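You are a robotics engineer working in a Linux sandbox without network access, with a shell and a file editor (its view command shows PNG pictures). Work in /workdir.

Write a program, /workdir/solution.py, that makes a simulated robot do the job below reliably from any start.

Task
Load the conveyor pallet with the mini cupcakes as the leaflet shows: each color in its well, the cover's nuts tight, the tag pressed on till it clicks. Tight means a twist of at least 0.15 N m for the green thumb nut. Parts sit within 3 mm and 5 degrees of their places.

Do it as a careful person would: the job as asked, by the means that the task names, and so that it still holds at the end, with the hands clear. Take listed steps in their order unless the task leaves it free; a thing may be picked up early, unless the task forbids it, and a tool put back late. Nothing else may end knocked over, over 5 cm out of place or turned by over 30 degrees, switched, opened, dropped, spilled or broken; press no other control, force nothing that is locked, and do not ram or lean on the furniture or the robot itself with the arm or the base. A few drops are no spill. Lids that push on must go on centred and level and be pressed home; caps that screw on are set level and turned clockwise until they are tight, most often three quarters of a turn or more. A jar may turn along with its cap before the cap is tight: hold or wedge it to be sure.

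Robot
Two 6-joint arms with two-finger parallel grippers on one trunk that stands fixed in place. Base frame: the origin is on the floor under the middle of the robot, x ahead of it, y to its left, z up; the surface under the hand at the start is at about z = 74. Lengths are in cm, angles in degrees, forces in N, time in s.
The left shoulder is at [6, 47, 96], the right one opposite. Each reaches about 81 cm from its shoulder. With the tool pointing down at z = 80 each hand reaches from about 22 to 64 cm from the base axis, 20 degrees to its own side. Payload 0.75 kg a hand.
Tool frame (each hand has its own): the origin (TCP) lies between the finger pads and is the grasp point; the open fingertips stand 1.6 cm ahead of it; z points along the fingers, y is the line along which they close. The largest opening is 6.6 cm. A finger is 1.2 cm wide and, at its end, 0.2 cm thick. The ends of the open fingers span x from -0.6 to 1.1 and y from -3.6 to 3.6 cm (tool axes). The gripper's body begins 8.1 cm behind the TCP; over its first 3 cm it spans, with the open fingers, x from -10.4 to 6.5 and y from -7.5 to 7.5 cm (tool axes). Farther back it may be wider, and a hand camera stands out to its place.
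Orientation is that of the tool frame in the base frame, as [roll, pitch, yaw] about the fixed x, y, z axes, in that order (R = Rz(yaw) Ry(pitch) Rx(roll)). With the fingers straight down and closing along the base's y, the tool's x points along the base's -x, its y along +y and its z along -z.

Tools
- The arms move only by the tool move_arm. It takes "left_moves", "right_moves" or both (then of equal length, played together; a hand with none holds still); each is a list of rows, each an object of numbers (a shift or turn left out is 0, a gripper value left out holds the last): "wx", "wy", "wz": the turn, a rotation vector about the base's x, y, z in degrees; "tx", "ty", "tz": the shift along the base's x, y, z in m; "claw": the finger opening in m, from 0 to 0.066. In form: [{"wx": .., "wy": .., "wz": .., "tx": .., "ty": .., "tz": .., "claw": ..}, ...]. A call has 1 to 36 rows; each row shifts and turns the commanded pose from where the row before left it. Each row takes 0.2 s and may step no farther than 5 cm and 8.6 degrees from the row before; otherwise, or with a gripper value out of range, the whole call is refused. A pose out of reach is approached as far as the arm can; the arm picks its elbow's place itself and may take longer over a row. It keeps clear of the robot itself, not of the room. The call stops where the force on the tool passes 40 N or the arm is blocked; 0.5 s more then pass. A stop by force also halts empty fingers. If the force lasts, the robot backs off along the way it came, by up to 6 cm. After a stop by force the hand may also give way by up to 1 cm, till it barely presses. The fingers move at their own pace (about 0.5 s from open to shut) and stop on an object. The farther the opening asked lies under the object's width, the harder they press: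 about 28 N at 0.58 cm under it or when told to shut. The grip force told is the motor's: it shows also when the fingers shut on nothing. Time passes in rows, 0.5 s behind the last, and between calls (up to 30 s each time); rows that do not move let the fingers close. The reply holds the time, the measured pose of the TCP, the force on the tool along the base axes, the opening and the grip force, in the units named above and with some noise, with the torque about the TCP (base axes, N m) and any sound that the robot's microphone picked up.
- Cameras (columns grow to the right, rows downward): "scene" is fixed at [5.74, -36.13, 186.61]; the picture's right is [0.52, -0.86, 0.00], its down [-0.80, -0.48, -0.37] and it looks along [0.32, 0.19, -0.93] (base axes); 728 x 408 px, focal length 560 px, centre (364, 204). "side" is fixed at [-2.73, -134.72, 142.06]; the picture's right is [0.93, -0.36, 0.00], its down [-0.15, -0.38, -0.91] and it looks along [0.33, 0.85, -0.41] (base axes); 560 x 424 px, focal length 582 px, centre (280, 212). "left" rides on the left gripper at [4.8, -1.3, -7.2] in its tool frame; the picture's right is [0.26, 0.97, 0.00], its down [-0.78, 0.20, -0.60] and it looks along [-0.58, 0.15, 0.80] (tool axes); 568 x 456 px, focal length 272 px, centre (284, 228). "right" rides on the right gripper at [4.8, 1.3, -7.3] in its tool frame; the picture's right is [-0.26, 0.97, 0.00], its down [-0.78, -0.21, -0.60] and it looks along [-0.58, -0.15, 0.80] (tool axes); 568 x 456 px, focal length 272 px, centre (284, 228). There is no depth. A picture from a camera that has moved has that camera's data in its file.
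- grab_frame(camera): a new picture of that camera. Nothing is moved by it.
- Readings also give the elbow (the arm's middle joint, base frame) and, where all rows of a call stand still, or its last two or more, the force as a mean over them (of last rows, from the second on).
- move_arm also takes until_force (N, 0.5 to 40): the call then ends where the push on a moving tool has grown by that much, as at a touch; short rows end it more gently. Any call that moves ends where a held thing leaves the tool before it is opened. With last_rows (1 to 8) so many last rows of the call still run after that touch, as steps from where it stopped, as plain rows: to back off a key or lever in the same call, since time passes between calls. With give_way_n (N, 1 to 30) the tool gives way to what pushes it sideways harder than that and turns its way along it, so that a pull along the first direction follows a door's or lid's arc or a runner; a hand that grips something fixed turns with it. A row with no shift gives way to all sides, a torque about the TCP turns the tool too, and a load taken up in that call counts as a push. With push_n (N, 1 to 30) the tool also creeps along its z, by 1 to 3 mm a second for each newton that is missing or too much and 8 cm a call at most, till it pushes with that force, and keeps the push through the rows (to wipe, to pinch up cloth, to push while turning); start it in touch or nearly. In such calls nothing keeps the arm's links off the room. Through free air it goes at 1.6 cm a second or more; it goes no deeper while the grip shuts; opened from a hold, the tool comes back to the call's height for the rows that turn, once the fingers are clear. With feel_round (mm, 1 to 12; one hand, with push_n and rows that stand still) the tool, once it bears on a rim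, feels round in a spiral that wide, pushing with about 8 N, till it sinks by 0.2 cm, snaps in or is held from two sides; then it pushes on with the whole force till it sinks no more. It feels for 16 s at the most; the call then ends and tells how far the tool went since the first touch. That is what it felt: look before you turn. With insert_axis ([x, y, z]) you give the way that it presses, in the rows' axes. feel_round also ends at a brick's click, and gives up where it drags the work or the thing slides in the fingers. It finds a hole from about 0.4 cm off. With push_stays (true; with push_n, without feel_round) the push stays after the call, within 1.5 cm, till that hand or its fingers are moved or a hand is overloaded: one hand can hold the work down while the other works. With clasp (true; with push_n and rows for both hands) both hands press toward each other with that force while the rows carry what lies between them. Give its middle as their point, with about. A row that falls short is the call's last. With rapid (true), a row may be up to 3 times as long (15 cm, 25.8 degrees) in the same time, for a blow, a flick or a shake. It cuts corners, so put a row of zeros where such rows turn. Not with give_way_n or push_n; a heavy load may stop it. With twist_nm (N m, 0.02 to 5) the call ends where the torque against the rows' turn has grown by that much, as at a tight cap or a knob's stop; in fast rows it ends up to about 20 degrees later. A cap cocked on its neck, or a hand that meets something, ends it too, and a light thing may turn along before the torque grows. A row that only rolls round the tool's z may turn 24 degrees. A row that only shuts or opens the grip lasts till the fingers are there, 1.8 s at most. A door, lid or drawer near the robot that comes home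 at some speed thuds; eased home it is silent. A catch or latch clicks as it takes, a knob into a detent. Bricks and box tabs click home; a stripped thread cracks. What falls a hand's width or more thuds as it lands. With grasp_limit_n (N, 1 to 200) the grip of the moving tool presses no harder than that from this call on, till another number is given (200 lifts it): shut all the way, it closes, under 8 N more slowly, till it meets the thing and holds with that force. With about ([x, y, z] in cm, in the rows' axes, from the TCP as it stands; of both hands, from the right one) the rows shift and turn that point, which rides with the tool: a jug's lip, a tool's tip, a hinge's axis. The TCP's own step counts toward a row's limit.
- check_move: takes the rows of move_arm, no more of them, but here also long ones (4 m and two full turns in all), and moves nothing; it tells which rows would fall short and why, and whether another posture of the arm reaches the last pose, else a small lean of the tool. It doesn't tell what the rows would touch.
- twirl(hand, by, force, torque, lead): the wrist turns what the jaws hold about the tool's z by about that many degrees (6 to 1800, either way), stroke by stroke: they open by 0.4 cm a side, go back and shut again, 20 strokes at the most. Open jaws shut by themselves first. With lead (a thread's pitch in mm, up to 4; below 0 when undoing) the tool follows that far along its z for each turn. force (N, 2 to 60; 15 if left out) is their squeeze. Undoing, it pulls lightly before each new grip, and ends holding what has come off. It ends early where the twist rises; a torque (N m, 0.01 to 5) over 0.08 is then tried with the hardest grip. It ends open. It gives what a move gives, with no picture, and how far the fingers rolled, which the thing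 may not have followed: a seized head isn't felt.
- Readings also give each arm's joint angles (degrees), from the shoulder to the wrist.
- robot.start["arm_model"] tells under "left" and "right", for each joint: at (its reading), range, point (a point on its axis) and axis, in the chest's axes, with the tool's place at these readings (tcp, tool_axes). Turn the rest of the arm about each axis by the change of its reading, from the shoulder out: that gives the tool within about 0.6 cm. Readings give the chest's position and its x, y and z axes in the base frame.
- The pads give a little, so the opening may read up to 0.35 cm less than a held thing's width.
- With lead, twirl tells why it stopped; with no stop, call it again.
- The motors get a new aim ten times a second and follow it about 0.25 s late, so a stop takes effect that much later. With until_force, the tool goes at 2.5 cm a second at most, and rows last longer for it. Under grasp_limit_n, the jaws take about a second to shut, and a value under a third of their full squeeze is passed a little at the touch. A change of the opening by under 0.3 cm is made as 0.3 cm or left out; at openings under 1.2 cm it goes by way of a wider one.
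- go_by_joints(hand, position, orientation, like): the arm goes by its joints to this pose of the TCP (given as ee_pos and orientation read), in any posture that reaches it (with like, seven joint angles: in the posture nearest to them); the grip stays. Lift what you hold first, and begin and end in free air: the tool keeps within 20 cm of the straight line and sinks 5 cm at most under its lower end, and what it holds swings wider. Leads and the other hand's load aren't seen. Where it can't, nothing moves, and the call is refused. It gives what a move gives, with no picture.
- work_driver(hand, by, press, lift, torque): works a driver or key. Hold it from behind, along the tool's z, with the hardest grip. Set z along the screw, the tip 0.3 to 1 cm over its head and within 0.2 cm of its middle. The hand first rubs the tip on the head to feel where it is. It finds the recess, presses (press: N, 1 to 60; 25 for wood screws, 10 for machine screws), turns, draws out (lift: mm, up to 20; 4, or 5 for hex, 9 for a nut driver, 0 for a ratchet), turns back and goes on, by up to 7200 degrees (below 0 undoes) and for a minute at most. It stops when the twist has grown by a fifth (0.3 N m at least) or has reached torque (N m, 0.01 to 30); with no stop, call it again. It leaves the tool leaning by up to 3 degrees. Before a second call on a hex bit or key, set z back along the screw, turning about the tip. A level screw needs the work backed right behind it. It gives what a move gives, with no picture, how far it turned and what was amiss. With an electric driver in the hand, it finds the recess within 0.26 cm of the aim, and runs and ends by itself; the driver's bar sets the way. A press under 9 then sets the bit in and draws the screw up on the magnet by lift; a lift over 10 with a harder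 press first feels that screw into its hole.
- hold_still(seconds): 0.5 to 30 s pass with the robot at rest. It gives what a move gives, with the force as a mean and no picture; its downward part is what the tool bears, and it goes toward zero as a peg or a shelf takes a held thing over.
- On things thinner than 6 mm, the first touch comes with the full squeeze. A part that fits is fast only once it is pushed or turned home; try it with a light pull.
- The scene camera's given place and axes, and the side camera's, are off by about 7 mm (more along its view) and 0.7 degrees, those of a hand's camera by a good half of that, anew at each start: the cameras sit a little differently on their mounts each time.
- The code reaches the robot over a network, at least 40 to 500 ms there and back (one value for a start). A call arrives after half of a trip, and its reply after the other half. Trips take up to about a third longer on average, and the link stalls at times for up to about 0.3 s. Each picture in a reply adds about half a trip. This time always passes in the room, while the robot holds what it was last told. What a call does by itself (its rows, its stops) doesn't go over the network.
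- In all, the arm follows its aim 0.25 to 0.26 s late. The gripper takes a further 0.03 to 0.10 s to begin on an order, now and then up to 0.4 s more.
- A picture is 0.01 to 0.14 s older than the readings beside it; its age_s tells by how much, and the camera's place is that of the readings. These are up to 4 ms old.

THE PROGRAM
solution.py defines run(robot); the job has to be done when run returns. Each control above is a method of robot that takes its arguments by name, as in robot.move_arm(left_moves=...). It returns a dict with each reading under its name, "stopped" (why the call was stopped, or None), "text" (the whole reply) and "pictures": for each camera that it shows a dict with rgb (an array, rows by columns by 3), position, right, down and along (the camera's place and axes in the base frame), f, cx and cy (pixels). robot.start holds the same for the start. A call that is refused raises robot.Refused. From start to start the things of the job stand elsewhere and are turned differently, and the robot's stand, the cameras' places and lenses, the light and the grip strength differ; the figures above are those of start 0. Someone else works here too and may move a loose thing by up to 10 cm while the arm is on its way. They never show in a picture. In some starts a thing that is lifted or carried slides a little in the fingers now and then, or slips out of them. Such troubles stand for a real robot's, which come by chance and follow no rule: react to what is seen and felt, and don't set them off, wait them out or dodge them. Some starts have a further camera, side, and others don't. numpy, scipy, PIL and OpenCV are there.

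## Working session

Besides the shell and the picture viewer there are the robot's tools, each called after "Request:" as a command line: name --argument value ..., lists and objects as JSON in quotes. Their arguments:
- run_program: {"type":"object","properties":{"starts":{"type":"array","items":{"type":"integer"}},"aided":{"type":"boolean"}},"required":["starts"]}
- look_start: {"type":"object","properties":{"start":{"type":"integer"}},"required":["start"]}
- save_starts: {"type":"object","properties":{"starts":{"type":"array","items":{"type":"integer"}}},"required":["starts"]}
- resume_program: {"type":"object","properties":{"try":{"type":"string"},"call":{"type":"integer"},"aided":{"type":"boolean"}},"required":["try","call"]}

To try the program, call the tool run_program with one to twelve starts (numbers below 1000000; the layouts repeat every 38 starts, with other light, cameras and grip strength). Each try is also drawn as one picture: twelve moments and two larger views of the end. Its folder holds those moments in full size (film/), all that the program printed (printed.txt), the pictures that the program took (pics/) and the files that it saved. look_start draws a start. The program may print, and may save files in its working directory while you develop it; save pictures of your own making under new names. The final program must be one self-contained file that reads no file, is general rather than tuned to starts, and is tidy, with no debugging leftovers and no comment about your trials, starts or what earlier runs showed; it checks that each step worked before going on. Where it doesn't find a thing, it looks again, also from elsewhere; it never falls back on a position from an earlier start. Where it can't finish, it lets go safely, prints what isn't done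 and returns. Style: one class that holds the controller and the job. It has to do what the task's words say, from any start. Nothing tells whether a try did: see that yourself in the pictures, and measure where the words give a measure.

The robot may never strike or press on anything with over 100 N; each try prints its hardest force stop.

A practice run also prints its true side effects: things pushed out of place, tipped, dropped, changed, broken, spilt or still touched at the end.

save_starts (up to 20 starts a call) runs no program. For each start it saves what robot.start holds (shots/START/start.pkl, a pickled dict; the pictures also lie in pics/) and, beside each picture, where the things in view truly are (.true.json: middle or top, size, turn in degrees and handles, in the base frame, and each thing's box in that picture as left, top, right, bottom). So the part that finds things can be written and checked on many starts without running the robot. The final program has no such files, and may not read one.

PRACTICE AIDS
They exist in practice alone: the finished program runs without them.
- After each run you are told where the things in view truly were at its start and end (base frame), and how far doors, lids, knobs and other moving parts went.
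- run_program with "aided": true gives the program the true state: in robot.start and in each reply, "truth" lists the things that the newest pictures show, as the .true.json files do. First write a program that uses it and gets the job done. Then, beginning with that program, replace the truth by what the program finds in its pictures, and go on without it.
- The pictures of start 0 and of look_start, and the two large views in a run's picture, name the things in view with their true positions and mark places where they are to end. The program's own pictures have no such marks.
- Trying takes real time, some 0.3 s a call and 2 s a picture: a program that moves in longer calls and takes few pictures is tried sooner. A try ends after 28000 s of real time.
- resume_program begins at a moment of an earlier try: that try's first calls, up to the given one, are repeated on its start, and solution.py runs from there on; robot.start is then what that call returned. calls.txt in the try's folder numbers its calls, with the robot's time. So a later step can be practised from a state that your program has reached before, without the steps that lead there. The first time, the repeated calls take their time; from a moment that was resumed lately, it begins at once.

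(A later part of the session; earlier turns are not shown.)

```bash
cd /workdir && ls && wc -l src/*.py && cat src/10_head.py src/20_geom.py src/30_vision.py src/40_parts.py
```

```text
a.png
a1.py
a10.py
a2.py
a3.py
a4.py
a5.py
a6.py
a7.py
a8.py
a9.py
an.py
b1.py
b2.py
c1.py
c2.py
c3.py
c4.py
c5.py
c6.py
c7.py
cb.py
cb2.py
d1.py
d2.py
d3.py
d4.py
d5.py
d6.py
dall.sh
dry.py
dryrun
e0.py
e1.py
e2.py
e3.py
e4.py
e5.py
e6.py
e7.py
ed.py
exp_base.py
exp_head.py
ff.py
fits.pkl
fitstand.py
kin.py
leaflets.pkl
lib0.py
mk.sh
mont.py
oviews.pkl
p1.py
pics
plot.py
refit.py
runs
shots
solution.py
src
st.py
start0
t.py
t1.py
tools.py
v
v.py
views.pkl
zoom.py
   35 src/10_head.py
  174 src/20_geom.py
   77 src/30_vision.py
  127 src/40_parts.py
   91 src/45_fit.py
   73 src/47_find.py
  123 src/48_room.py
  288 src/50_core.py
   95 src/55_survey.py
  258 src/60_skills.py
  213 src/70_job.py
    4 src/90_run.py
 1558 total
"""Loads the conveyor pallet with mini cupcakes, as its leaflet shows.

Lengths are in cm and angles in radians unless a name says otherwise. A pose is a 4 x 4 matrix.
"""
from itertools import combinations
from types import SimpleNamespace

import cv2
import numpy as np
from scipy.spatial.transform import Rotation

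inv, norm, rad = np.linalg.inv, np.linalg.norm, np.radians

TABLE = 74.0
STAND = (16.2, 84.2)              # x and z of the edge of the robot's own stand
BULK = [(x, y, z) for x, y in ((1.8, 6.2), (1.8, -6.2), (-1.8, 6.2), (-1.8, -6.2)) for z in (-5, -11)] + [
    (5, 0, -8.7), (5, 0, -12.7), (0, 1.4, 1.6), (0, -1.4, 1.6)]      # what an arm keeps clear of it, in the tool's axes
HANDS = ("left", "right")
SIDE = {"left": 1.0, "right": -1.0}
SHOULDER = {hand: np.array([6.0, 47.0 * SIDE[hand], 96.0]) for hand in HANDS}
OTHER = dict(zip(HANDS, HANDS[::-1]))
UPPER_ARM, FOREARM, HAND_LENGTH = np.array([6.0, 0.0, 30.0]), 30.0, 20.0
REACH = 59.6                      # shoulder to wrist, with the elbow still a little bent
OPEN = 6.6
DOWN = np.diag([-1.0, 1.0, -1.0])
UP = np.array([0.0, 0.0, 1.0])

DRIFT = np.array([0.06, 0.06, 0.08, 0.15, 0.15, 0.12])     # degrees that a joint's error wanders with the posture
SAG = rad([0.0, 0.145, 0.135, 1.0, 0.75, 0.0])             # per N m of the arm's own weight
FRICTION = rad([0.27, 0.25, 0.29, 0.06, 0.13, 0.21])
LOAD_FRICTION = rad([0.0, 0.05, 0.02, 0.0, 0.0, 0.0])

SLACK_HELD = np.r_[0.3, 0.3, 0.3, rad([4.0, 4.0, 3.0])]    # how far a thing may have shifted unnoticed
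SLACK_RESTING = np.r_[0.6, 0.6, 0.0, rad([0.0, 0.0, 3.0])]
SLACK_FALLEN = np.r_[0.8, 0.8, 0.8, rad([5.0, 5.0, 4.0])]

# ---------------------------------------------------------------- geometry

def rot(vector):
    return cv2.Rodrigues(np.asarray(vector, float))[0]


def rot_z(angle):
    return rot([0.0, 0.0, angle])


def rot_vector(matrix):
    return Rotation.from_matrix(matrix[:3, :3]).as_rotvec()


def frame(place=(0, 0, 0), turn=np.eye(3)):
    pose = np.eye(4)
    pose[:3, :3], pose[:3, 3] = turn, place
    return pose


def upright(place, yaw=0.0):
    return frame(place, rot_z(yaw))


def yaw_of(pose):
    return np.arctan2(pose[1, 0], pose[0, 0])


def wrap(angle, period=2 * np.pi):
    return (angle + period / 2) % period - period / 2


def apply(pose, points):
    return np.asarray(points, float) @ pose[:3, :3].T + pose[:3, 3]


def raised(pose, by):
    return frame(UP * by) @ pose


def backed(pose, by):
    return pose @ frame(-UP * by)


def nudge(step):
    return frame(step[:3], rot(step[3:]))


def twists(pose):
    """Maps a small step in the pose's own axes to a twist about the base frame's origin."""
    turn = pose[:3, :3]
    return np.block([[turn, np.cross(pose[:3, 3], turn.T).T], [np.zeros((3, 3)), turn]])


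def tool_pose(place, heading, lean=0.0):
    """Fingers down, the camera behind them as seen along the heading, the tips leaning ahead."""
    return frame(place, rot_z(heading) @ rot([0.0, -lean, 0.0]) @ DOWN)


def bearing(hand, place):
    offset = np.asarray(place)[:2] - SHOULDER[hand][:2]
    return np.arctan2(offset[1], offset[0])


def away(hand, pose):
    return norm(pose[:2, 3] - SHOULDER[hand][:2])


def nearest_hand(pose):
    return min(HANDS, key=lambda hand: away(hand, pose))


def lean_for(hand, pose):
    """Roughly the degrees by which the hand has to lean to reach there."""
    return np.degrees(np.arcsin(np.clip((away(hand, pose) - 57.5) / HAND_LENGTH, 0, 1)))


# ---------------------------------------------------------------- kinematics

def forward(hand, joints):
    """The tool's pose, and each joint's axis and a point on it."""
    pose, axes, points = frame(SHOULDER[hand]), [], []
    links = (0 * UP, UPPER_ARM, 0 * UP, FOREARM * UP, 0 * UP, HAND_LENGTH * UP)
    for angle, axis, link in zip(joints, (2, 1, 1, 2, 1, 2), links):
        axes.append(pose[:3, axis])
        points.append(pose[:3, 3])
        pose = pose @ frame(turn=rot(angle * np.eye(3)[axis])) @ frame(link)
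    return pose, np.array(axes), np.array(points)


def wrist_of(pose):
    return pose[:3, 3] - HAND_LENGTH * pose[:3, 2]


def inverse(hand, pose):
    offset = wrist_of(pose) - SHOULDER[hand]
    upper, crook = norm(UPPER_ARM), np.arctan2(UPPER_ARM[0], UPPER_ARM[2])
    bend = np.arccos(np.clip((offset @ offset - upper ** 2 - FOREARM ** 2) / (2 * upper * FOREARM), -1, 1))
    swing = np.arctan2(offset[1], offset[0])
    lift = (np.arctan2(norm(offset[:2]), offset[2]) - crook
            - np.arctan2(FOREARM * np.sin(bend), upper + FOREARM * np.cos(bend)))
    rest = (rot_z(swing) @ rot([0.0, lift + bend + crook, 0.0])).T @ pose[:3, :3]
    return np.array([swing, lift, bend + crook, np.arctan2(rest[1, 2], rest[0, 2]),
                     np.arccos(np.clip(rest[2, 2], -1, 1)), np.arctan2(rest[2, 1], -rest[2, 0])])


def reachable(hand, pose, spare=0.0):
    if not 22 < norm(wrist_of(pose) - SHOULDER[hand]) < REACH - spare:
        return False
    joints = np.degrees(inverse(hand, pose))
    return joints[1] < 68.3 and abs(joints[3]) < 100 and 12 < joints[4] < 120 and abs(joints[5]) < 165


def jacobian(hand, joints):
    """The TCP's shift and turn for each joint."""
    pose, axes, points = forward(hand, joints)
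    return np.vstack([np.cross(axes, pose[:3, 3] - points).T, axes.T])


def pose_error(goal, pose):
    return np.r_[goal[:3, 3] - pose[:3, 3], rot_vector(goal[:3, :3] @ pose[:3, :3].T)]


def row_of(step):
    return dict(zip(("tx", "ty", "tz", "wx", "wy", "wz"), np.r_[step[:3] / 100, np.degrees(step[3:])].tolist()))


def gravity_torques(hand, joints):
    """Rough torques of the arm's own weight on its joints, in N m."""
    pose, axes, points = forward(hand, joints)
    masses = (((points[1] + points[2]) / 2, 2), ((points[2] + points[4]) / 2, 4),
              (0.55 * points[4] + 0.45 * pose[:3, 3], 6))
    torques = np.zeros(6)
    for centre, count in masses:
        torques[:count] += (axes[:count] * np.cross(centre - points[:count], -0.09 * UP)).sum(1)
    return torques


def read_joints(hand, reply):
    """The joint angles, refined by the finer reading of the tool's pose."""
    mirror = -SIDE[hand]
    joints = rad(np.delete(reply[hand + "_joint angles"], 2)) * [mirror, 1, 1, mirror, 1, mirror]
    read = frame(reply[hand + "_ee_pos"],
                 Rotation.from_euler("xyz", reply[hand + "_orientation"], degrees=True).as_matrix())
    weight = 1 / np.r_[[0.01] * 3, [0.0006] * 3]
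    rows = np.vstack([weight[:, None] * jacobian(hand, joints), np.eye(6) / 0.0006])
    wanted = np.r_[weight * pose_error(read, forward(hand, joints)[0]), np.zeros(6)]
    return joints + np.linalg.lstsq(rows, wanted, rcond=None)[0]


def path_between(hand, start, goal, step):
    """Poses from start to goal, eased at both ends; the hand turns the way that its wrist can."""
    def angles(pose):
        heading, pitch, roll = Rotation.from_matrix(pose[:3, :3] @ DOWN).as_euler("ZYX")
        swing = bearing(hand, wrist_of(pose))
        return np.array([swing + wrap(heading - swing), pitch, roll])
    first, turn = angles(start), angles(goal) - angles(start)
    shift = goal[:3, 3] - start[:3, 3]
    count = int(np.ceil(1.25 * max(norm(shift) / step, norm(turn) / rad(2.0 * step + 0.5), 0.1)))
    pace = np.minimum(np.minimum(np.arange(count) + 1, count - np.arange(count)), max(1, count // 5))
    nearest = min(26, *(norm((wrist_of(pose) - SHOULDER[hand])[:2]) for pose in (start, goal)))
    poses = []
    for part in np.cumsum(pace) / pace.sum():
        pose = frame(start[:3, 3] + part * shift,
                     Rotation.from_euler("ZYX", first + part * turn).as_matrix() @ DOWN)
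        offset = wrist_of(pose) - SHOULDER[hand]
        radius = np.clip(norm(offset[:2]), nearest, np.sqrt((REACH + 0.4) ** 2 - offset[2] ** 2))
        pose[:2, 3] += offset[:2] * (radius / norm(offset[:2]) - 1)
        poses.append(pose)
    return poses


PARKED = {hand: tool_pose([1, 19.5 * SIDE[hand], 100], rad(-100) * SIDE[hand]) for hand in HANDS}

# ---------------------------------------------------------------- pictures

def project(picture, points):
    """Pixels of points given in the camera's axes."""
    depth = np.maximum(points[..., 2:], 0.5)
    return picture["f"] * points[..., :2] / depth + [picture["cx"] - 0.5, picture["cy"] - 0.5]


def sample(image, pixels):
    pixels = np.asarray(pixels, np.float32)
    return cv2.remap(image, pixels[..., 0], pixels[..., 1], cv2.INTER_LINEAR, borderMode=cv2.BORDER_REPLICATE)


def tint(rgb, name):
    """One plane of a picture in which things of the named colour stand out, on a like scale for all."""
    red, green, blue = np.moveaxis(np.asarray(rgb, np.float32), -1, 0)
    level = red + green + blue + 45
    if name == "light":
        return np.sqrt(level / 810)
    if name == "dark":
        return -np.sqrt(level / 810)
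    if name == "cream":
        return np.sqrt(level / 810) + (2 * red - green - blue) / level
    return {"blue": 1.5 * (blue - red), "green": 2 * green - red - blue, "orange": 1.2 * (red - blue),
            "red": 2 * red - green - blue}[name] / level


def ring(x, y, radius, count=None):
    count = count or max(12, int(radius * 16))
    angles = 2 * np.pi * np.arange(count) / count
    return np.stack([x + radius * np.cos(angles), y + radius * np.sin(angles)], 1)


def rounded(corners, step=0.4):
    """The outline of a polygon whose corners are given as x, y and radius, counter-clockwise."""
    corners = np.array(corners, float)
    points = []
    for before, (*corner, radius), after in zip(np.roll(corners, 1, 0), corners, np.roll(corners, -1, 0)):
        back, ahead = [(other[:2] - corner) / norm(other[:2] - corner) for other in (before, after)]
        for angle in np.linspace(0, np.pi / 2, 5 if radius else 1):
            points.append(corner + radius * (back * (1 - np.sin(angle)) + ahead * (1 - np.cos(angle))))
    return np.concatenate([np.linspace(a, b, int(np.ceil(norm(b - a) / step)), endpoint=False)
                           for a, b in zip(points, points[1:] + points[:1])])


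def flat_edge(outline, z):
    """The middles and the lengthwise steps of a closed outline; the thing lies to the left of each step."""
    steps = np.roll(outline, -1, 0) - outline
    return np.c_[outline + steps / 2, np.full(len(steps), z)], np.c_[steps, np.zeros(len(steps))]


def plate_edge(outline, low, high, eye):
    """The silhouette of a plate: its lower edge where the side faces the eye, else its upper edge."""
    points, steps = flat_edge(outline, high)
    points[(np.cross(steps, UP) * (eye - points)).sum(1) > 0, 2] = low
    return points, steps


def round_edge(profile, eye):
    """The silhouette of a convex body of revolution, given as pairs of radius and height."""
    return hull_edge(np.concatenate([np.c_[ring(0, 0, radius, 32), np.full(32, z)] for radius, z in profile]), eye)


def hull_edge(points, eye):
    """The silhouette of the convex body that the points span."""
    along = points.mean(0) - eye
    across = np.cross(along, [0.6, 0.8, 0.01])
    axes = np.array([v / norm(v) for v in (across, np.cross(along, across), along)])
    seen = (points - eye) @ axes.T
    order = cv2.convexHull((1000 * seen[:, :2] / seen[:, 2:]).astype(np.float32), clockwise=True, returnPoints=False)
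    hull = points[order[:, 0]]
    hull = np.concatenate([np.linspace(a, b, int(np.ceil(norm(b - a) / 0.3)), endpoint=False)
                           for a, b in zip(hull, np.roll(hull, -1, 0))])
    steps = np.roll(hull, -1, 0) - hull
    return hull + steps / 2, steps


# ---------------------------------------------------------------- the parts
# A part's frame lies in the middle of its underside; the pallet's x follows its arrow. A solid is an upright
# prism with round corners: x, y, half length, half width, corner radius, bottom, top.

PALLET_TOP = 1.0
STUDS = ((13.7, 0.0), (-13.7, 0.0))
STUD_TOP = 3.8
PIN, PIN_TOP = (13.8, -5.6), 2.0
SEAT = {"cupcake": PALLET_TOP, "tag": 1.2, "nest": 1.95, "cover": 2.52, "nut": 3.0}      # heights over the table
ARROW = rounded([(-15.4, -5.77, 0), (-12.97, -5.77, 0), (-12.97, -6.68, 0), (-11.0, -5.2, 0),
                 (-12.97, -3.72, 0), (-12.97, -4.6, 0), (-15.4, -4.6, 0)])
PALLET_OUTLINE = rounded([(16, 7.8, 1.2), (-16, 7.8, 1.2), (-16, -7.8, 1.2), (16, -7.8, 1.2)])
HALF_PLATE = [(10.4, -7, 1), (10.4, -1.7, 0), (15.4, -1.7, 1), (15.4, 1.7, 1), (10.4, 1.7, 0), (10.4, 7, 1)]
PLATE_OUTLINE = rounded(HALF_PLATE + [(-x, -y, radius) for x, y, radius in HALF_PLATE])
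WELLS = ((-6.8, 3.4, "pink"), (0.0, 3.4, "white"), (6.8, 3.4, "brown"),          # the leaflet's step 3
         (-6.8, -3.4, "white"), (0.0, -3.4, "brown"), (6.8, -3.4, "pink"))       # and its step 4
STEPS = [[SimpleNamespace(kind=kind, colour=colour, pose=frame((x, y, SEAT[kind]))) for x, y, colour in seats]
         for kind, seats in (("nest", [(0, 0, None)]), ("cupcake", WELLS[:3]), ("cupcake", WELLS[3:]),
                             ("cover", [(0, 0, None)]), ("nut", [(*stud, "green") for stud in STUDS]),
                             ("tag", [(*PIN, "orange")]))]                       # the seats that each step fills
PROFILES = {                                                                    # radius and height
    "cupcake": ((1.7, 0), (2.26, 2.3), (1.9, 3.87), (1.2, 4.5), (0.45, 5.05)),
    "nut": ((1.15, 0), (1.37, 0.4), (1.37, 1.43), (1.12, 1.6)),
    "tag": ((1.2, 0), (1.2, 1.72), (1.12, 1.8)),
    "knob": ((1.6, 6.1), (1.6, 7.55), (1.47, 7.68)),
}
ROUGHNESS = {"cupcake": 0.1, "nut": 0.03, "leaflet": 0.15}
COLOURS = {                       # against the table: least and most brightness, red over green, green over blue
    "pink": (1.6, 9.0, 0.38, -0.09), "white": (1.9, 9.0, 0.04, 0.06), "brown": (0.6, 0.95, 0.25, 0.08),
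    "green": (1.1, 2.0, -0.6, 0.57), "orange": (1.3, 3.0, 0.62, 0.48),
}
LEAFLET_SLOPE = 0.51              # its frame lies in the middle of its foot, and it leans back along y
SOLIDS = {
    "pallet": [(0, 0, 16, 7.8, 1.2, 0, 1.0)] + [(x, y, 0.3, 0.3, 0.3, 1, STUD_TOP) for x, y in STUDS]
              + [(x, y, 0.8, 0.8, 0.8, 1, 1.9) for x, y in STUDS],
    "nest": [(0, 0, 10.4, 7, 1, 0, 0.45), (0, 0, 15.4, 1.7, 1, 0, 0.45), (0, 0, 2.5, 0.6, 0.1, 0, 3.6)],
    "cover": [(0, 0, 9.9, 6.5, 1, 0, 6.2), (0, 0, 10.4, 7, 1, 0, 0.3), (0, 0, 15.4, 1.7, 1, 0, 0.3),
              (0, 0, 1.6, 1.6, 1.6, 6, 7.8)],
    "cupcake": [(0, 0, 2.25, 2.25, 2.25, 0, 4.0), (0, 0, 1.4, 1.4, 1.4, 0, 5.3)],
    "nut": [(0, 0, 1.37, 1.37, 1.37, 0, 1.6)],
    "tag": [(0, 0, 1.2, 1.2, 1.2, 0, 1.8)],
    "hand": [(-2, 0, 11, 6, 5, -25, -5), (0, 0, 4.5, 9.5, 2, -13, -5), (0, 0, 4, 6, 2, -5, 2)],      # with room round it
    "stud": [(0, 0, 0.3, 0.3, 0.3, 0, STUD_TOP)],
    "leaflet": [(0, LEAFLET_SLOPE * z + 4, 21, 4, 0, 0, z + 3) for z in range(0, 27, 3)],
}

# A finger's convex pieces in the tool's axes. Each triple gives x, thickness and z of two corners.
TIP = 1.68
FINGER = [np.array([(x, y, z) for x, thick, z in corners for y in (0, thick)]) for corners in (
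    ((0.84, 0.14, TIP), (-0.14, 0.14, TIP), (1.43, 1.15, -1.0), (-0.65, 1.15, -1.0)),
    ((0.8, 0.15, TIP), (-0.2, 0.15, TIP), (2.0, 2.0, -3.0), (-2.8, 2.3, -4.3), (-2.8, 2.3, -5.2)),
    ((2.3, 2.2, -3.2), (2.9, 2.3, -3.9), (2.9, 2.3, -5.0), (2.5, 2.3, -6.5), (-2.5, 2.3, -6.5), (-2.8, 2.3, -4.3)))]


def name_of(part):
    return f"{part.colour} {part.kind}" if part.colour else part.kind


def distance_to(solids, points):
    """How far each point lies outside the solids; below zero inside."""
    nearest = np.full(points.shape[:-1], np.inf)
    for x, y, half_x, half_y, radius, low, high in solids:
        flat = np.abs(points[..., :2] - (x, y)) - (half_x - radius, half_y - radius)
        side = norm(np.maximum(flat, 0), axis=-1) + np.minimum(flat.max(-1), 0) - radius
        over = np.abs(points[..., 2] - (low + high) / 2) - (high - low) / 2
        outside = np.hypot(np.maximum(side, 0), np.maximum(over, 0))
        nearest = np.minimum(nearest, outside + np.minimum(np.maximum(side, over), 0))
    return nearest


def edges_of(thing, eye):
    """A part's edges as seen from the eye: for each the tint that is high inside it, points and steps."""
    if thing.kind == "fingers":
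        edges = [hull_edge((FINGER[0] + [0, OPEN / 2, 0]) * [1, side, 1], eye) for side in (-1, 1)]
        return [("dark", points[points[:, 2] > 0], steps[points[:, 2] > 0]) for points, steps in edges]
    if thing.kind == "pallet":
        return [("light", *flat_edge(outline, PALLET_TOP)) for outline in (PALLET_OUTLINE, ARROW[::-1])]
    if thing.kind == "leaflet":
        points, steps = flat_edge(rounded([(-21, 0, 0), (21, 0, 0), (21, 8, 0), (-21, 8, 0)]), 0.0)
        points[:, 2], steps[:, 2] = points[:, 1] / LEAFLET_SLOPE, steps[:, 1] / LEAFLET_SLOPE
        return [("light", points[points[:, 1] < 7.9], steps[points[:, 1] < 7.9])]
    if thing.kind == "nest":
        wells = [ring(x, y, 2.17)[::-1] for x, y, _ in WELLS]
        return [("blue", *plate_edge(outline, 0, 0.45, eye)) for outline in [PLATE_OUTLINE] + wells]
    if thing.kind == "cover":
        points, steps = plate_edge(PLATE_OUTLINE, 0, 0.18, eye)
        clear = norm((points + (eye - points) * 7 / eye[2])[:, :2], axis=1) > 2.1          # of the knob
        return [("light", points[clear], steps[clear]), ("cream", *round_edge(PROFILES["knob"], eye))]
    points, steps = round_edge(PROFILES[thing.kind], eye)
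    clear = points[:, 2] > (2.0 if thing.kind == "cupcake" else -1.0)
    name = {"green": "green", "orange": "orange", "white": "cream"}.get(thing.colour, "red")
    return [(name, points[clear], steps[clear])]


def obscured(thing, points, eye, others):
    """Which points on a part's edges are hidden from the eye or, on a pale part, have nothing dark behind them.
    The other things are given by their kind and the inverse of their pose."""
    rays = (points - eye) / norm(points - eye, axis=1)[:, None]
    lost = np.zeros(len(points), bool)
    before = points[:, None] - rays[:, None] * np.geomspace(0.5, 12, 24)[:, None]
    for kind, into in others:
        lost |= (distance_to(SOLIDS[kind][-1:] if kind == "cover" else SOLIDS[kind], apply(into, before)) < 0.1).any(1)
    if thing.kind == "cover" or thing.colour == "white":
        depths = np.geomspace(0.15, 50, 50)
        behind = points[:, None] + rays[:, None] * depths[:, None]
        dark, pale = behind[..., 2] < TABLE, np.tile(depths == depths[-1], (len(points), 1))
        for kind, into in others:
            if kind == "nest":
                dark |= distance_to(SOLIDS[kind], apply(into, behind)) < 0
            elif kind == "pallet":
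                pale |= distance_to(SOLIDS[kind][:1], apply(into, behind)) < 0.5 + 0.04 * depths
            elif kind != "cover":
                pale |= distance_to(SOLIDS[kind], apply(into, behind)) < 0.05 + 0.04 * depths
        lost |= pale[np.arange(len(points)), (dark | pale).argmax(1)]
    return lost


def finger_mask(picture, mount, opening):
    """Where a hand's own fingers stand in its picture."""
    mask = np.zeros(picture["rgb"].shape[:2], np.uint8)
    for side in (-1, 1):
        for piece in FINGER:
            corners = apply(inv(mount), (piece + [0, opening / 2, 0]) * [1, side, 1])
            cv2.fillConvexPoly(mask, cv2.convexHull(project(picture, corners).round().astype(np.int32)), 1)
    return cv2.dilate(mask, np.ones((9, 9), np.uint8))
```

```bash
cd /workdir && cat src/45_fit.py src/47_find.py src/48_room.py
```

```text
def fit_edges(picture, thing, pose, doubt, hidden):
    """Fits a part's edges to the picture, from its expected pose in the camera's axes and that pose's
    covariance. Gives the fitted pose, what the edges tell about it, and how much of them was found."""
    height, width = picture["rgb"].shape[:2]
    planes = {}

    def visible_edges(pose):
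        parts = edges_of(thing, inv(pose)[:3, 3])
        names = np.concatenate([[name] * len(points) for name, points, _ in parts])
        points, steps = (np.concatenate([part[k] for part in parts]) for k in (1, 2))
        seen = apply(pose, points)
        pixels = project(picture, seen)
        keep = (seen[:, 2] > 2) & (np.abs(pixels - [width / 2, height / 2]) < [width / 2 - 4, height / 2 - 4]).all(1)
        keep[keep] = ~hidden(points[keep], pixels[keep], pose)
        names, points, steps, seen, pixels = (a[keep] for a in (names, points, steps, seen, pixels))
        along = project(picture, apply(pose, points + steps / 2)) - project(picture, apply(pose, points - steps / 2))
        length = norm(along, axis=1) + 1e-9
        lens = np.concatenate([np.broadcast_to(np.eye(2), (len(seen), 2, 2)), -seen[:, :2, None] / seen[:, 2:, None]], 2)
        shift = picture["f"] / seen[:, 2:, None] * lens @ pose[:3, :3]
        for name in set(names) - set(planes):
            planes[name] = tint(picture["rgb"], name)
        return SimpleNamespace(names=names, pixels=pixels, length=length, along=along / length[:, None],
                               out=along[:, ::-1] * [-1, 1] / length[:, None],
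                               slope=np.concatenate([shift, np.cross(points[:, None], shift)], 2))

    def read(images, edge, pixels):
        values = np.zeros(pixels.shape[:-1], np.float32)
        for name in set(edge.names):
            values[edge.names == name] = sample(images[name], pixels[edge.names == name])
        return values

    def spread_of(edge, doubt):
        return np.sqrt(np.einsum("nai,ij,naj->n", edge.slope, doubt, edge.slope).mean())

    edge = visible_edges(pose)
    if len(edge.names) < 8:
        return None
    rough = ROUGHNESS.get(thing.kind, 0.0) * picture["f"] / pose[2, 3]
    expected, step, cloud = pose, np.zeros(6), doubt
    chance = np.random.default_rng(0)
    for _ in range(5):
        spread = spread_of(edge, cloud)
        if spread < 1.5:
            break
        blur = np.clip(spread / 5, 1.0, 4.0)
        soft = {name: cv2.GaussianBlur(plane, (0, 0), blur) for name, plane in planes.items()}
        tries = step + chance.multivariate_normal(np.zeros(6), 1.5 * cloud, 3000, check_valid="ignore")
        pixels = edge.pixels[:, None] + (edge.slope @ tries.T).transpose(0, 2, 1)
        reach = 1.3 * blur * edge.out[:, None]
        drop = np.clip(read(soft, edge, pixels - reach) - read(soft, edge, pixels + reach), -0.05, 0.15)
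        score = np.sqrt(edge.length) @ drop
        best = tries[np.argsort(-score)[:12]]
        step, cloud = best[:3].mean(0), 0.5 * np.cov(best.T) + 0.06 * cloud
    pose = expected @ nudge(step)
    firmness = inv(doubt + 1e-10 * np.eye(6))
    for radius in (7, 5, 3, 3, 2.5):
        radius += round(2 * rough)
        edge = visible_edges(pose)
        if len(edge.names) < 8:
            return None
        offsets = np.arange(-radius - 1, radius + 1.1, 0.5)
        across = edge.pixels[:, None] + offsets[:, None] * edge.out[:, None]
        profile = sum(read(planes, edge, across + k * edge.along[:, None]) for k in (-1, 0, 1)) / 3
        drop, offsets = profile[:, :-4] - profile[:, 4:], offsets[2:-2]
        peak = np.clip(np.argmax(drop * np.exp(-0.5 * (offsets / radius) ** 2), 1), 1, len(offsets) - 2)
        before, strength, after = (drop[np.arange(len(peak)), peak + k] for k in (-1, 0, 1))
        miss = offsets[peak] + 0.5 * np.clip(0.5 * (before - after) / np.minimum(before - 2 * strength + after, -1e-6), -1, 1)
        found = strength > 0.025
        share = np.minimum(edge.length, 8) / max(8, np.minimum(edge.length, 8).sum() / (10 if rough else 40))
        rows = np.c_[np.einsum("na,nai->ni", edge.out, edge.slope), np.ones(len(miss))]
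        off = own_step(expected, pose)
        scale, step = max(0.5, rough, radius / 4 - 0.1), np.zeros(7)
        for _ in range(3):
            weight = found * share / (scale ** 2 + (miss - rows @ step) ** 2)
            info, pull = rows.T @ (weight[:, None] * rows), rows.T @ (weight * miss)
            info[6, 6] += 0.4 ** -2
            step = np.linalg.solve(info + np.pad(firmness, (0, 1)), pull - np.r_[firmness @ off, 0])
        fitted, pose = pose, pose @ nudge(step[:6])
    good = found & (np.abs(miss - rows @ step) < 1.2 + 1.5 * rough)
    return SimpleNamespace(pose=fitted, info=info[:6, :6] - np.outer(info[6, :6], info[6, :6]) / info[6, 6],
                           pull=pull[:6] - info[6, :6] * pull[6] / info[6, 6], surprise=off @ firmness @ off,
                           length=edge.length.sum(), part=edge.length @ good / edge.length.sum(),
                           edge=edge, miss=miss - rows @ step, good=good, bias=step[6])


def own_step(start, goal):
    """The small step, in the start's own axes, that leads to the goal."""
    between = inv(start) @ goal
    return np.r_[between[:3, 3], rot_vector(between)]



# ---------------------------------------------------------------- finding things on the table

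CELL = 0.5
GRID = np.stack(np.meshgrid(np.arange(5, 95, CELL), np.arange(-85, 75, CELL), indexing="ij"), -1)
WORK_AREA = (np.abs(GRID - (46, -5)) < (33, 65)).all(-1)


def top_view(picture, eye, image, z):
    """The image as it falls on a plane so high over the table; zero where the camera doesn't see."""
    pixels = project(picture, apply(inv(eye), np.dstack([GRID, np.full(GRID.shape[:2], TABLE + z)])))
    return cv2.remap(image.astype(np.float32), *np.moveaxis(pixels, -1, 0).astype(np.float32), cv2.INTER_LINEAR)


def cover_up(mask, picture, pose, solids):
    """Marks in the mask what the solids hide; the pose is theirs in the camera's axes."""
    for x, y, half_x, half_y, _, low, high in solids:
        corners = apply(pose, [(x + i * (half_x + 0.5), y + j * (half_y + 0.5), z)
                               for i in (-1, 1) for j in (-1, 1) for z in (low, high)])
        cv2.fillConvexPoly(mask, cv2.convexHull(project(picture, corners).round().astype(np.int32)), 1)


def find_by_outline(picture, eye, mask, thing):
    """The pose on the table at which a large part's outline matches best, in a list that may be empty."""
    layers, whole = [], 0.0
    for name, points, steps in edges_of(thing, 1000 * UP):
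        if thing.kind == "cover":           # its ears and its knob show best
            steps = steps * np.where((np.abs(points[:, :1]) > 11) | (points[:, 2:] > 5), 3, 1)
        levels = 2.5 * np.round(points[:, 2] / 2.5) if np.ptp(points[:, 2]) > 2 else 0 * points[:, 2] + points[0, 2]
        for z in set(levels):
            plane = cv2.GaussianBlur(top_view(picture, eye, tint(picture["rgb"], name), z), (0, 0), 0.8)
            seen = cv2.erode(top_view(picture, eye, 1 - mask, z), np.ones((5, 5))) > 0.99
            rise = np.array(np.gradient(plane)).transpose(1, 2, 0) @ [1, 1j]
            layers.append((np.fft.fft2(seen * rise / np.maximum(np.abs(rise), 0.012)),
                           points[levels == z, :2] @ [1, 1j], steps[levels == z, :2] @ [1j, -1]))
        whole += norm(steps[:, :2], axis=1).sum()
    best = ({"leaflet": 0.8, "cover": 0.52}.get(thing.kind, 0.6) * whole, [])
    for yaw in rad(np.arange(*{"pallet": (0, 360), "leaflet": (-135, -45)}.get(thing.kind, (0, 180)), 3)):
        spectrum = 0
        for rises, places, inward in layers:
            places, pattern = places * np.exp(1j * yaw) / CELL, np.zeros(GRID.shape[:2], complex)
            np.add.at(pattern, (places.real.round().astype(int), places.imag.round().astype(int)), inward)
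            spectrum = spectrum + rises * np.fft.fft2(pattern * np.exp(1j * yaw)).conj()
        score = np.fft.ifft2(spectrum).real * WORK_AREA * (thing.kind != "leaflet" or GRID[..., 0] > 45)
        if score.max() > best[0]:
            best = (score.max(), [upright([*GRID[np.unravel_index(score.argmax(), score.shape)], TABLE], yaw)])
    return best[1]


def find_by_colour(picture, eye, mask, thing):
    """The poses on the table of round patches of a small part's colour and size, the best first."""
    rgb = cv2.GaussianBlur(picture["rgb"].astype(np.float32), (0, 0), 0.7) + 1
    near = (np.abs(GRID - (45, -8)) < (20, 45)).all(-1) & (top_view(picture, eye, 1 - mask, 0) > 0.99)
    table = top_view(picture, eye, rgb, 0)[near]
    if len(table) < 500:
        return []
    rgb /= np.median(table[np.argsort(table.sum(1))[len(table) // 5:len(table) // 2]], 0)
    level, (least, most, *hue) = rgb.mean(2), COLOURS[thing.colour]
    stray = norm(-np.diff(rgb, axis=2) / level[..., None] - hue, axis=2) / (0.03 + 0.05 * least + 0.2 * norm(hue))
    likeness = np.exp(-0.5 * (stray ** 2 + (np.log(level / np.clip(level, least, most)) / 0.2) ** 2)) * (1 - mask)
    radius, z = {"cupcake": (2.0, 3.8), "nut": (1.3, 1.2), "tag": (1.2, 1.3)}[thing.kind]
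    away = CELL * norm(np.mgrid[-8:9, -8:9], axis=0)
    disc, around = away < 0.85 * radius, np.abs(away - radius - 1.1) < 0.4
    score = cv2.filter2D(top_view(picture, eye, likeness, z), -1, disc / disc.sum() - 1.5 * around / around.sum())
    score *= WORK_AREA
    poses = []
    while score.max() > 0.42 and len(poses) < 6:
        distance = norm(GRID - GRID[np.unravel_index(score.argmax(), score.shape)], axis=2)
        weight = np.maximum(score - 0.6 * score.max(), 0) * (distance < radius)
        poses.append(upright([*(GRID * weight[..., None]).sum((0, 1)) / weight.sum(), TABLE]))
        score[distance < 1.6 * radius] = 0
    return poses


# ---------------------------------------------------------------- grips and room for them

def grip_data(tips, pad, width, opening, squeeze):
    """How high over the part's underside the fingers end, and at which x and z of the tool they meet it."""
    return SimpleNamespace(tips=tips, pad=np.array([pad[0], 0, pad[1]]), width=width, opening=opening, squeeze=squeeze)


GRIPS = {
    "nest": grip_data(1.1, (0.3, 0.3), 1.15, 3.0, 200),
    "cover": grip_data(6.5, (0.3, 0.85), 3.05, 4.8, 200),
    "cupcake": grip_data(1.6, (0.3, 0.95), 4.05, 5.8, 4),
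    "nut": grip_data(0.3, (0.05, 0.9), 2.6, 3.9, 15),
    "tag": grip_data(0.35, (0.25, 0.9), 2.25, 3.7, 15),
    "stud": grip_data(2.6, (0.3, 0.9), 0.55, 2.4, 200),
}
TIGHT = 0.15                      # N m on a thumb nut
STROKE, TURN_OPENING = 48, 3.4    # degrees and cm that the fingers have room for beside the cover
HEADINGS = rad(np.arange(0, 360, 15))
LEANS = np.array([0, 6, 12, 18, 24, 30, 35, 39, 42, 45])
MOST_LEAN = {"nest": 36, "cupcake": 30, "cover": 36, "nut": 0, "tag": 18}      # degrees, when a part is seated


def hold_for(kind, heading, lean):
    """The tool's pose in the axes of a part that it grips."""
    hold = tool_pose((0, 0, 0), heading, rad(lean)) @ frame(-GRIPS[kind].pad)
    return raised(hold, GRIPS[kind].tips - apply(hold, FINGER[0][0])[2])


def hand_points(opening):
    """Points on the fingers, the gripper's body, its camera and the wrist, in the tool's axes."""
    points = []
    for z in np.linspace(TIP, -6.5, 9):
        low, high, thick = (np.interp(z, (-4.3, TIP), ends) for ends in ((-2.8, -0.2), (2.9, 0.8), (2.3, 0.2)))
        points += [((low + high) / 2 + along * (high - low) * part, side * (opening / 2 + out), z)
                   for side in (-1, 1) for part, out in ((0.5, 0), (0.32, thick)) for along in (-1, 0, 1)]
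    for *xs, half_y, near, far in ((-2.5, 2.5, 7.5, 7.5, 10.5), (2.5, 6.5, 3.5, 7.2, 11), (-11, -2.5, 3.2, 9.7, 14),
                                   (-4.5, 4.5, 4.5, 14, 23)):
        points += [(x, y, -z) for x in np.linspace(*xs, 4) for y in np.linspace(-half_y, half_y, 5) for z in (near, far)]
    return np.array(points)


def footprint(kind):
    if kind == "leaflet":
        return flat_edge(rounded([(-21, 0, 0), (21, 0, 0), (21, 19, 0), (-21, 19, 0)], 1.5), 0)[0]
    outline = {"pallet": PALLET_OUTLINE, "nest": PLATE_OUTLINE, "cover": PLATE_OUTLINE}.get(kind)
    return flat_edge(ring(0, 0, SOLIDS[kind][0][2]) if outline is None else outline, 0)[0][::3]


def gaps(poses, points, obstacles):
    """How near points that ride with the tool come, in any of the poses, to the table, the stand and each obstacle.
    The farther a point is from the fingertips, the less sure its place, and the more room it is given."""
    margins = np.clip(0.08 * norm(points - TIP * UP, axis=1) - 0.25, 0, 0.7)
    points = np.array([apply(pose, points) for pose in poses])
    bulk = np.array([apply(pose, BULK)[:, ::2] for pose in poses])
    found = [(points[..., 2] - TABLE - margins).min(), norm(np.maximum(bulk - STAND, 0), axis=-1).min() - 2.7]
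    for kind, pose in obstacles:
        local = apply(inv(pose), points)
        half = np.abs(np.array(SOLIDS[kind]))
        near = (np.abs(local[..., :2]) < (half[:, :2] + half[:, 2:4]).max(0) + 3).all(-1) & (local[..., 2] < half[:, 6].max() + 3)
        if near.any():
            found.append((distance_to(SOLIDS[kind], local[near]) - np.broadcast_to(margins, near.shape)[near]).min())
    return np.array(found)


def strain(hand, pose, opening, obstacles):
    """How awkward it is to come to the pose and leave it, straight up or along the fingers; inf if it can't be."""
    poses = [pose, raised(pose, 4), backed(pose, 9), raised(pose, 2), backed(pose, 2), backed(pose, 5)]
    if not all(reachable(hand, pose) for pose in poses[:3]):
        return np.inf
    room = gaps(poses, hand_points(opening), obstacles)
    if room.min() < 0.08:
        return np.inf
    return 2 * (np.maximum(1.2 - room, 0) ** 2).sum() + (inverse(hand, pose)[5] / rad(110)) ** 2


def lean_cost(lean):
    return lean / 30 + (lean / 25) ** 2


def least_lean(*poses):
    """Roughly the lean that it takes for one hand to reach all these places."""
    return min(max(lean_for(hand, pose) for pose in poses) for hand in HANDS)


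def effort(kind, start, goal):
    """Roughly how hard it is to bring a part to its seat; much harder if one hand can't do it alone."""
    lean = least_lean(start, goal) * (1.7 if kind == "nest" else 1)
    if lean <= 0.9 * MOST_LEAN[kind]:
        return lean_cost(lean)
    if kind in ("nest", "cover"):
        return 10 + lean_cost(lean)
    return 5 + lean_cost(least_lean(start)) + lean_cost(least_lean(goal))


def plan_carry(kind, start, goal, obstacles, seating=False, hands=HANDS):
    """The easiest way for a hand to take a part at the start and set it down at the goal, or None.
    A round part may be set down turned by any angle, a plate by half a turn."""
    lengthwise = rad([0, 180])
    firsts = {"nest": lengthwise, "stud": HEADINGS[np.abs(np.sin(HEADINGS)) > 0.7]}.get(kind, HEADINGS)
    lasts = lengthwise if kind == "nut" and seating else firsts
    period = {"nest": np.pi, "cover": np.pi, "stud": 2 * np.pi}.get(kind)
    opening, best = GRIPS[kind].opening, SimpleNamespace(cost=np.inf)
    for lean in LEANS[LEANS <= (MOST_LEAN[kind] if seating else 90)]:
        for hand in hands:
            if lean_cost(lean) > best.cost or lean < max(lean_for(hand, start), lean_for(hand, goal)) - 8:
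                continue
            taking = [strain(hand, start @ hold_for(kind, first, lean), opening, obstacles + [(kind, start)])
                      for first in firsts]
            for last in lasts if min(taking) < np.inf else ():
                setting = lean_cost(lean) + strain(hand, goal @ hold_for(kind, last, lean), opening, obstacles)
                for first, cost in zip(firsts, np.add(taking, setting)):
                    if cost < best.cost and not (period and abs(wrap(last - first, period)) > 0.01):
                        best = SimpleNamespace(cost=cost, hand=hand, hold=hold_for(kind, first, lean),
                                               turn=upright((0, 0, 0), last - first))
    return best if best.cost < np.inf else None


def sweep_gap(pallet, shift, points):
    """How near the pallet comes to each point as it slides by the shift."""
    places = points - np.linspace(0, 1, 9)[:, None, None] * shift
    return distance_to([(0, 0, 16, 7.8, 1.2, -9, 9)], apply(inv(pallet), places)).min(0)
```

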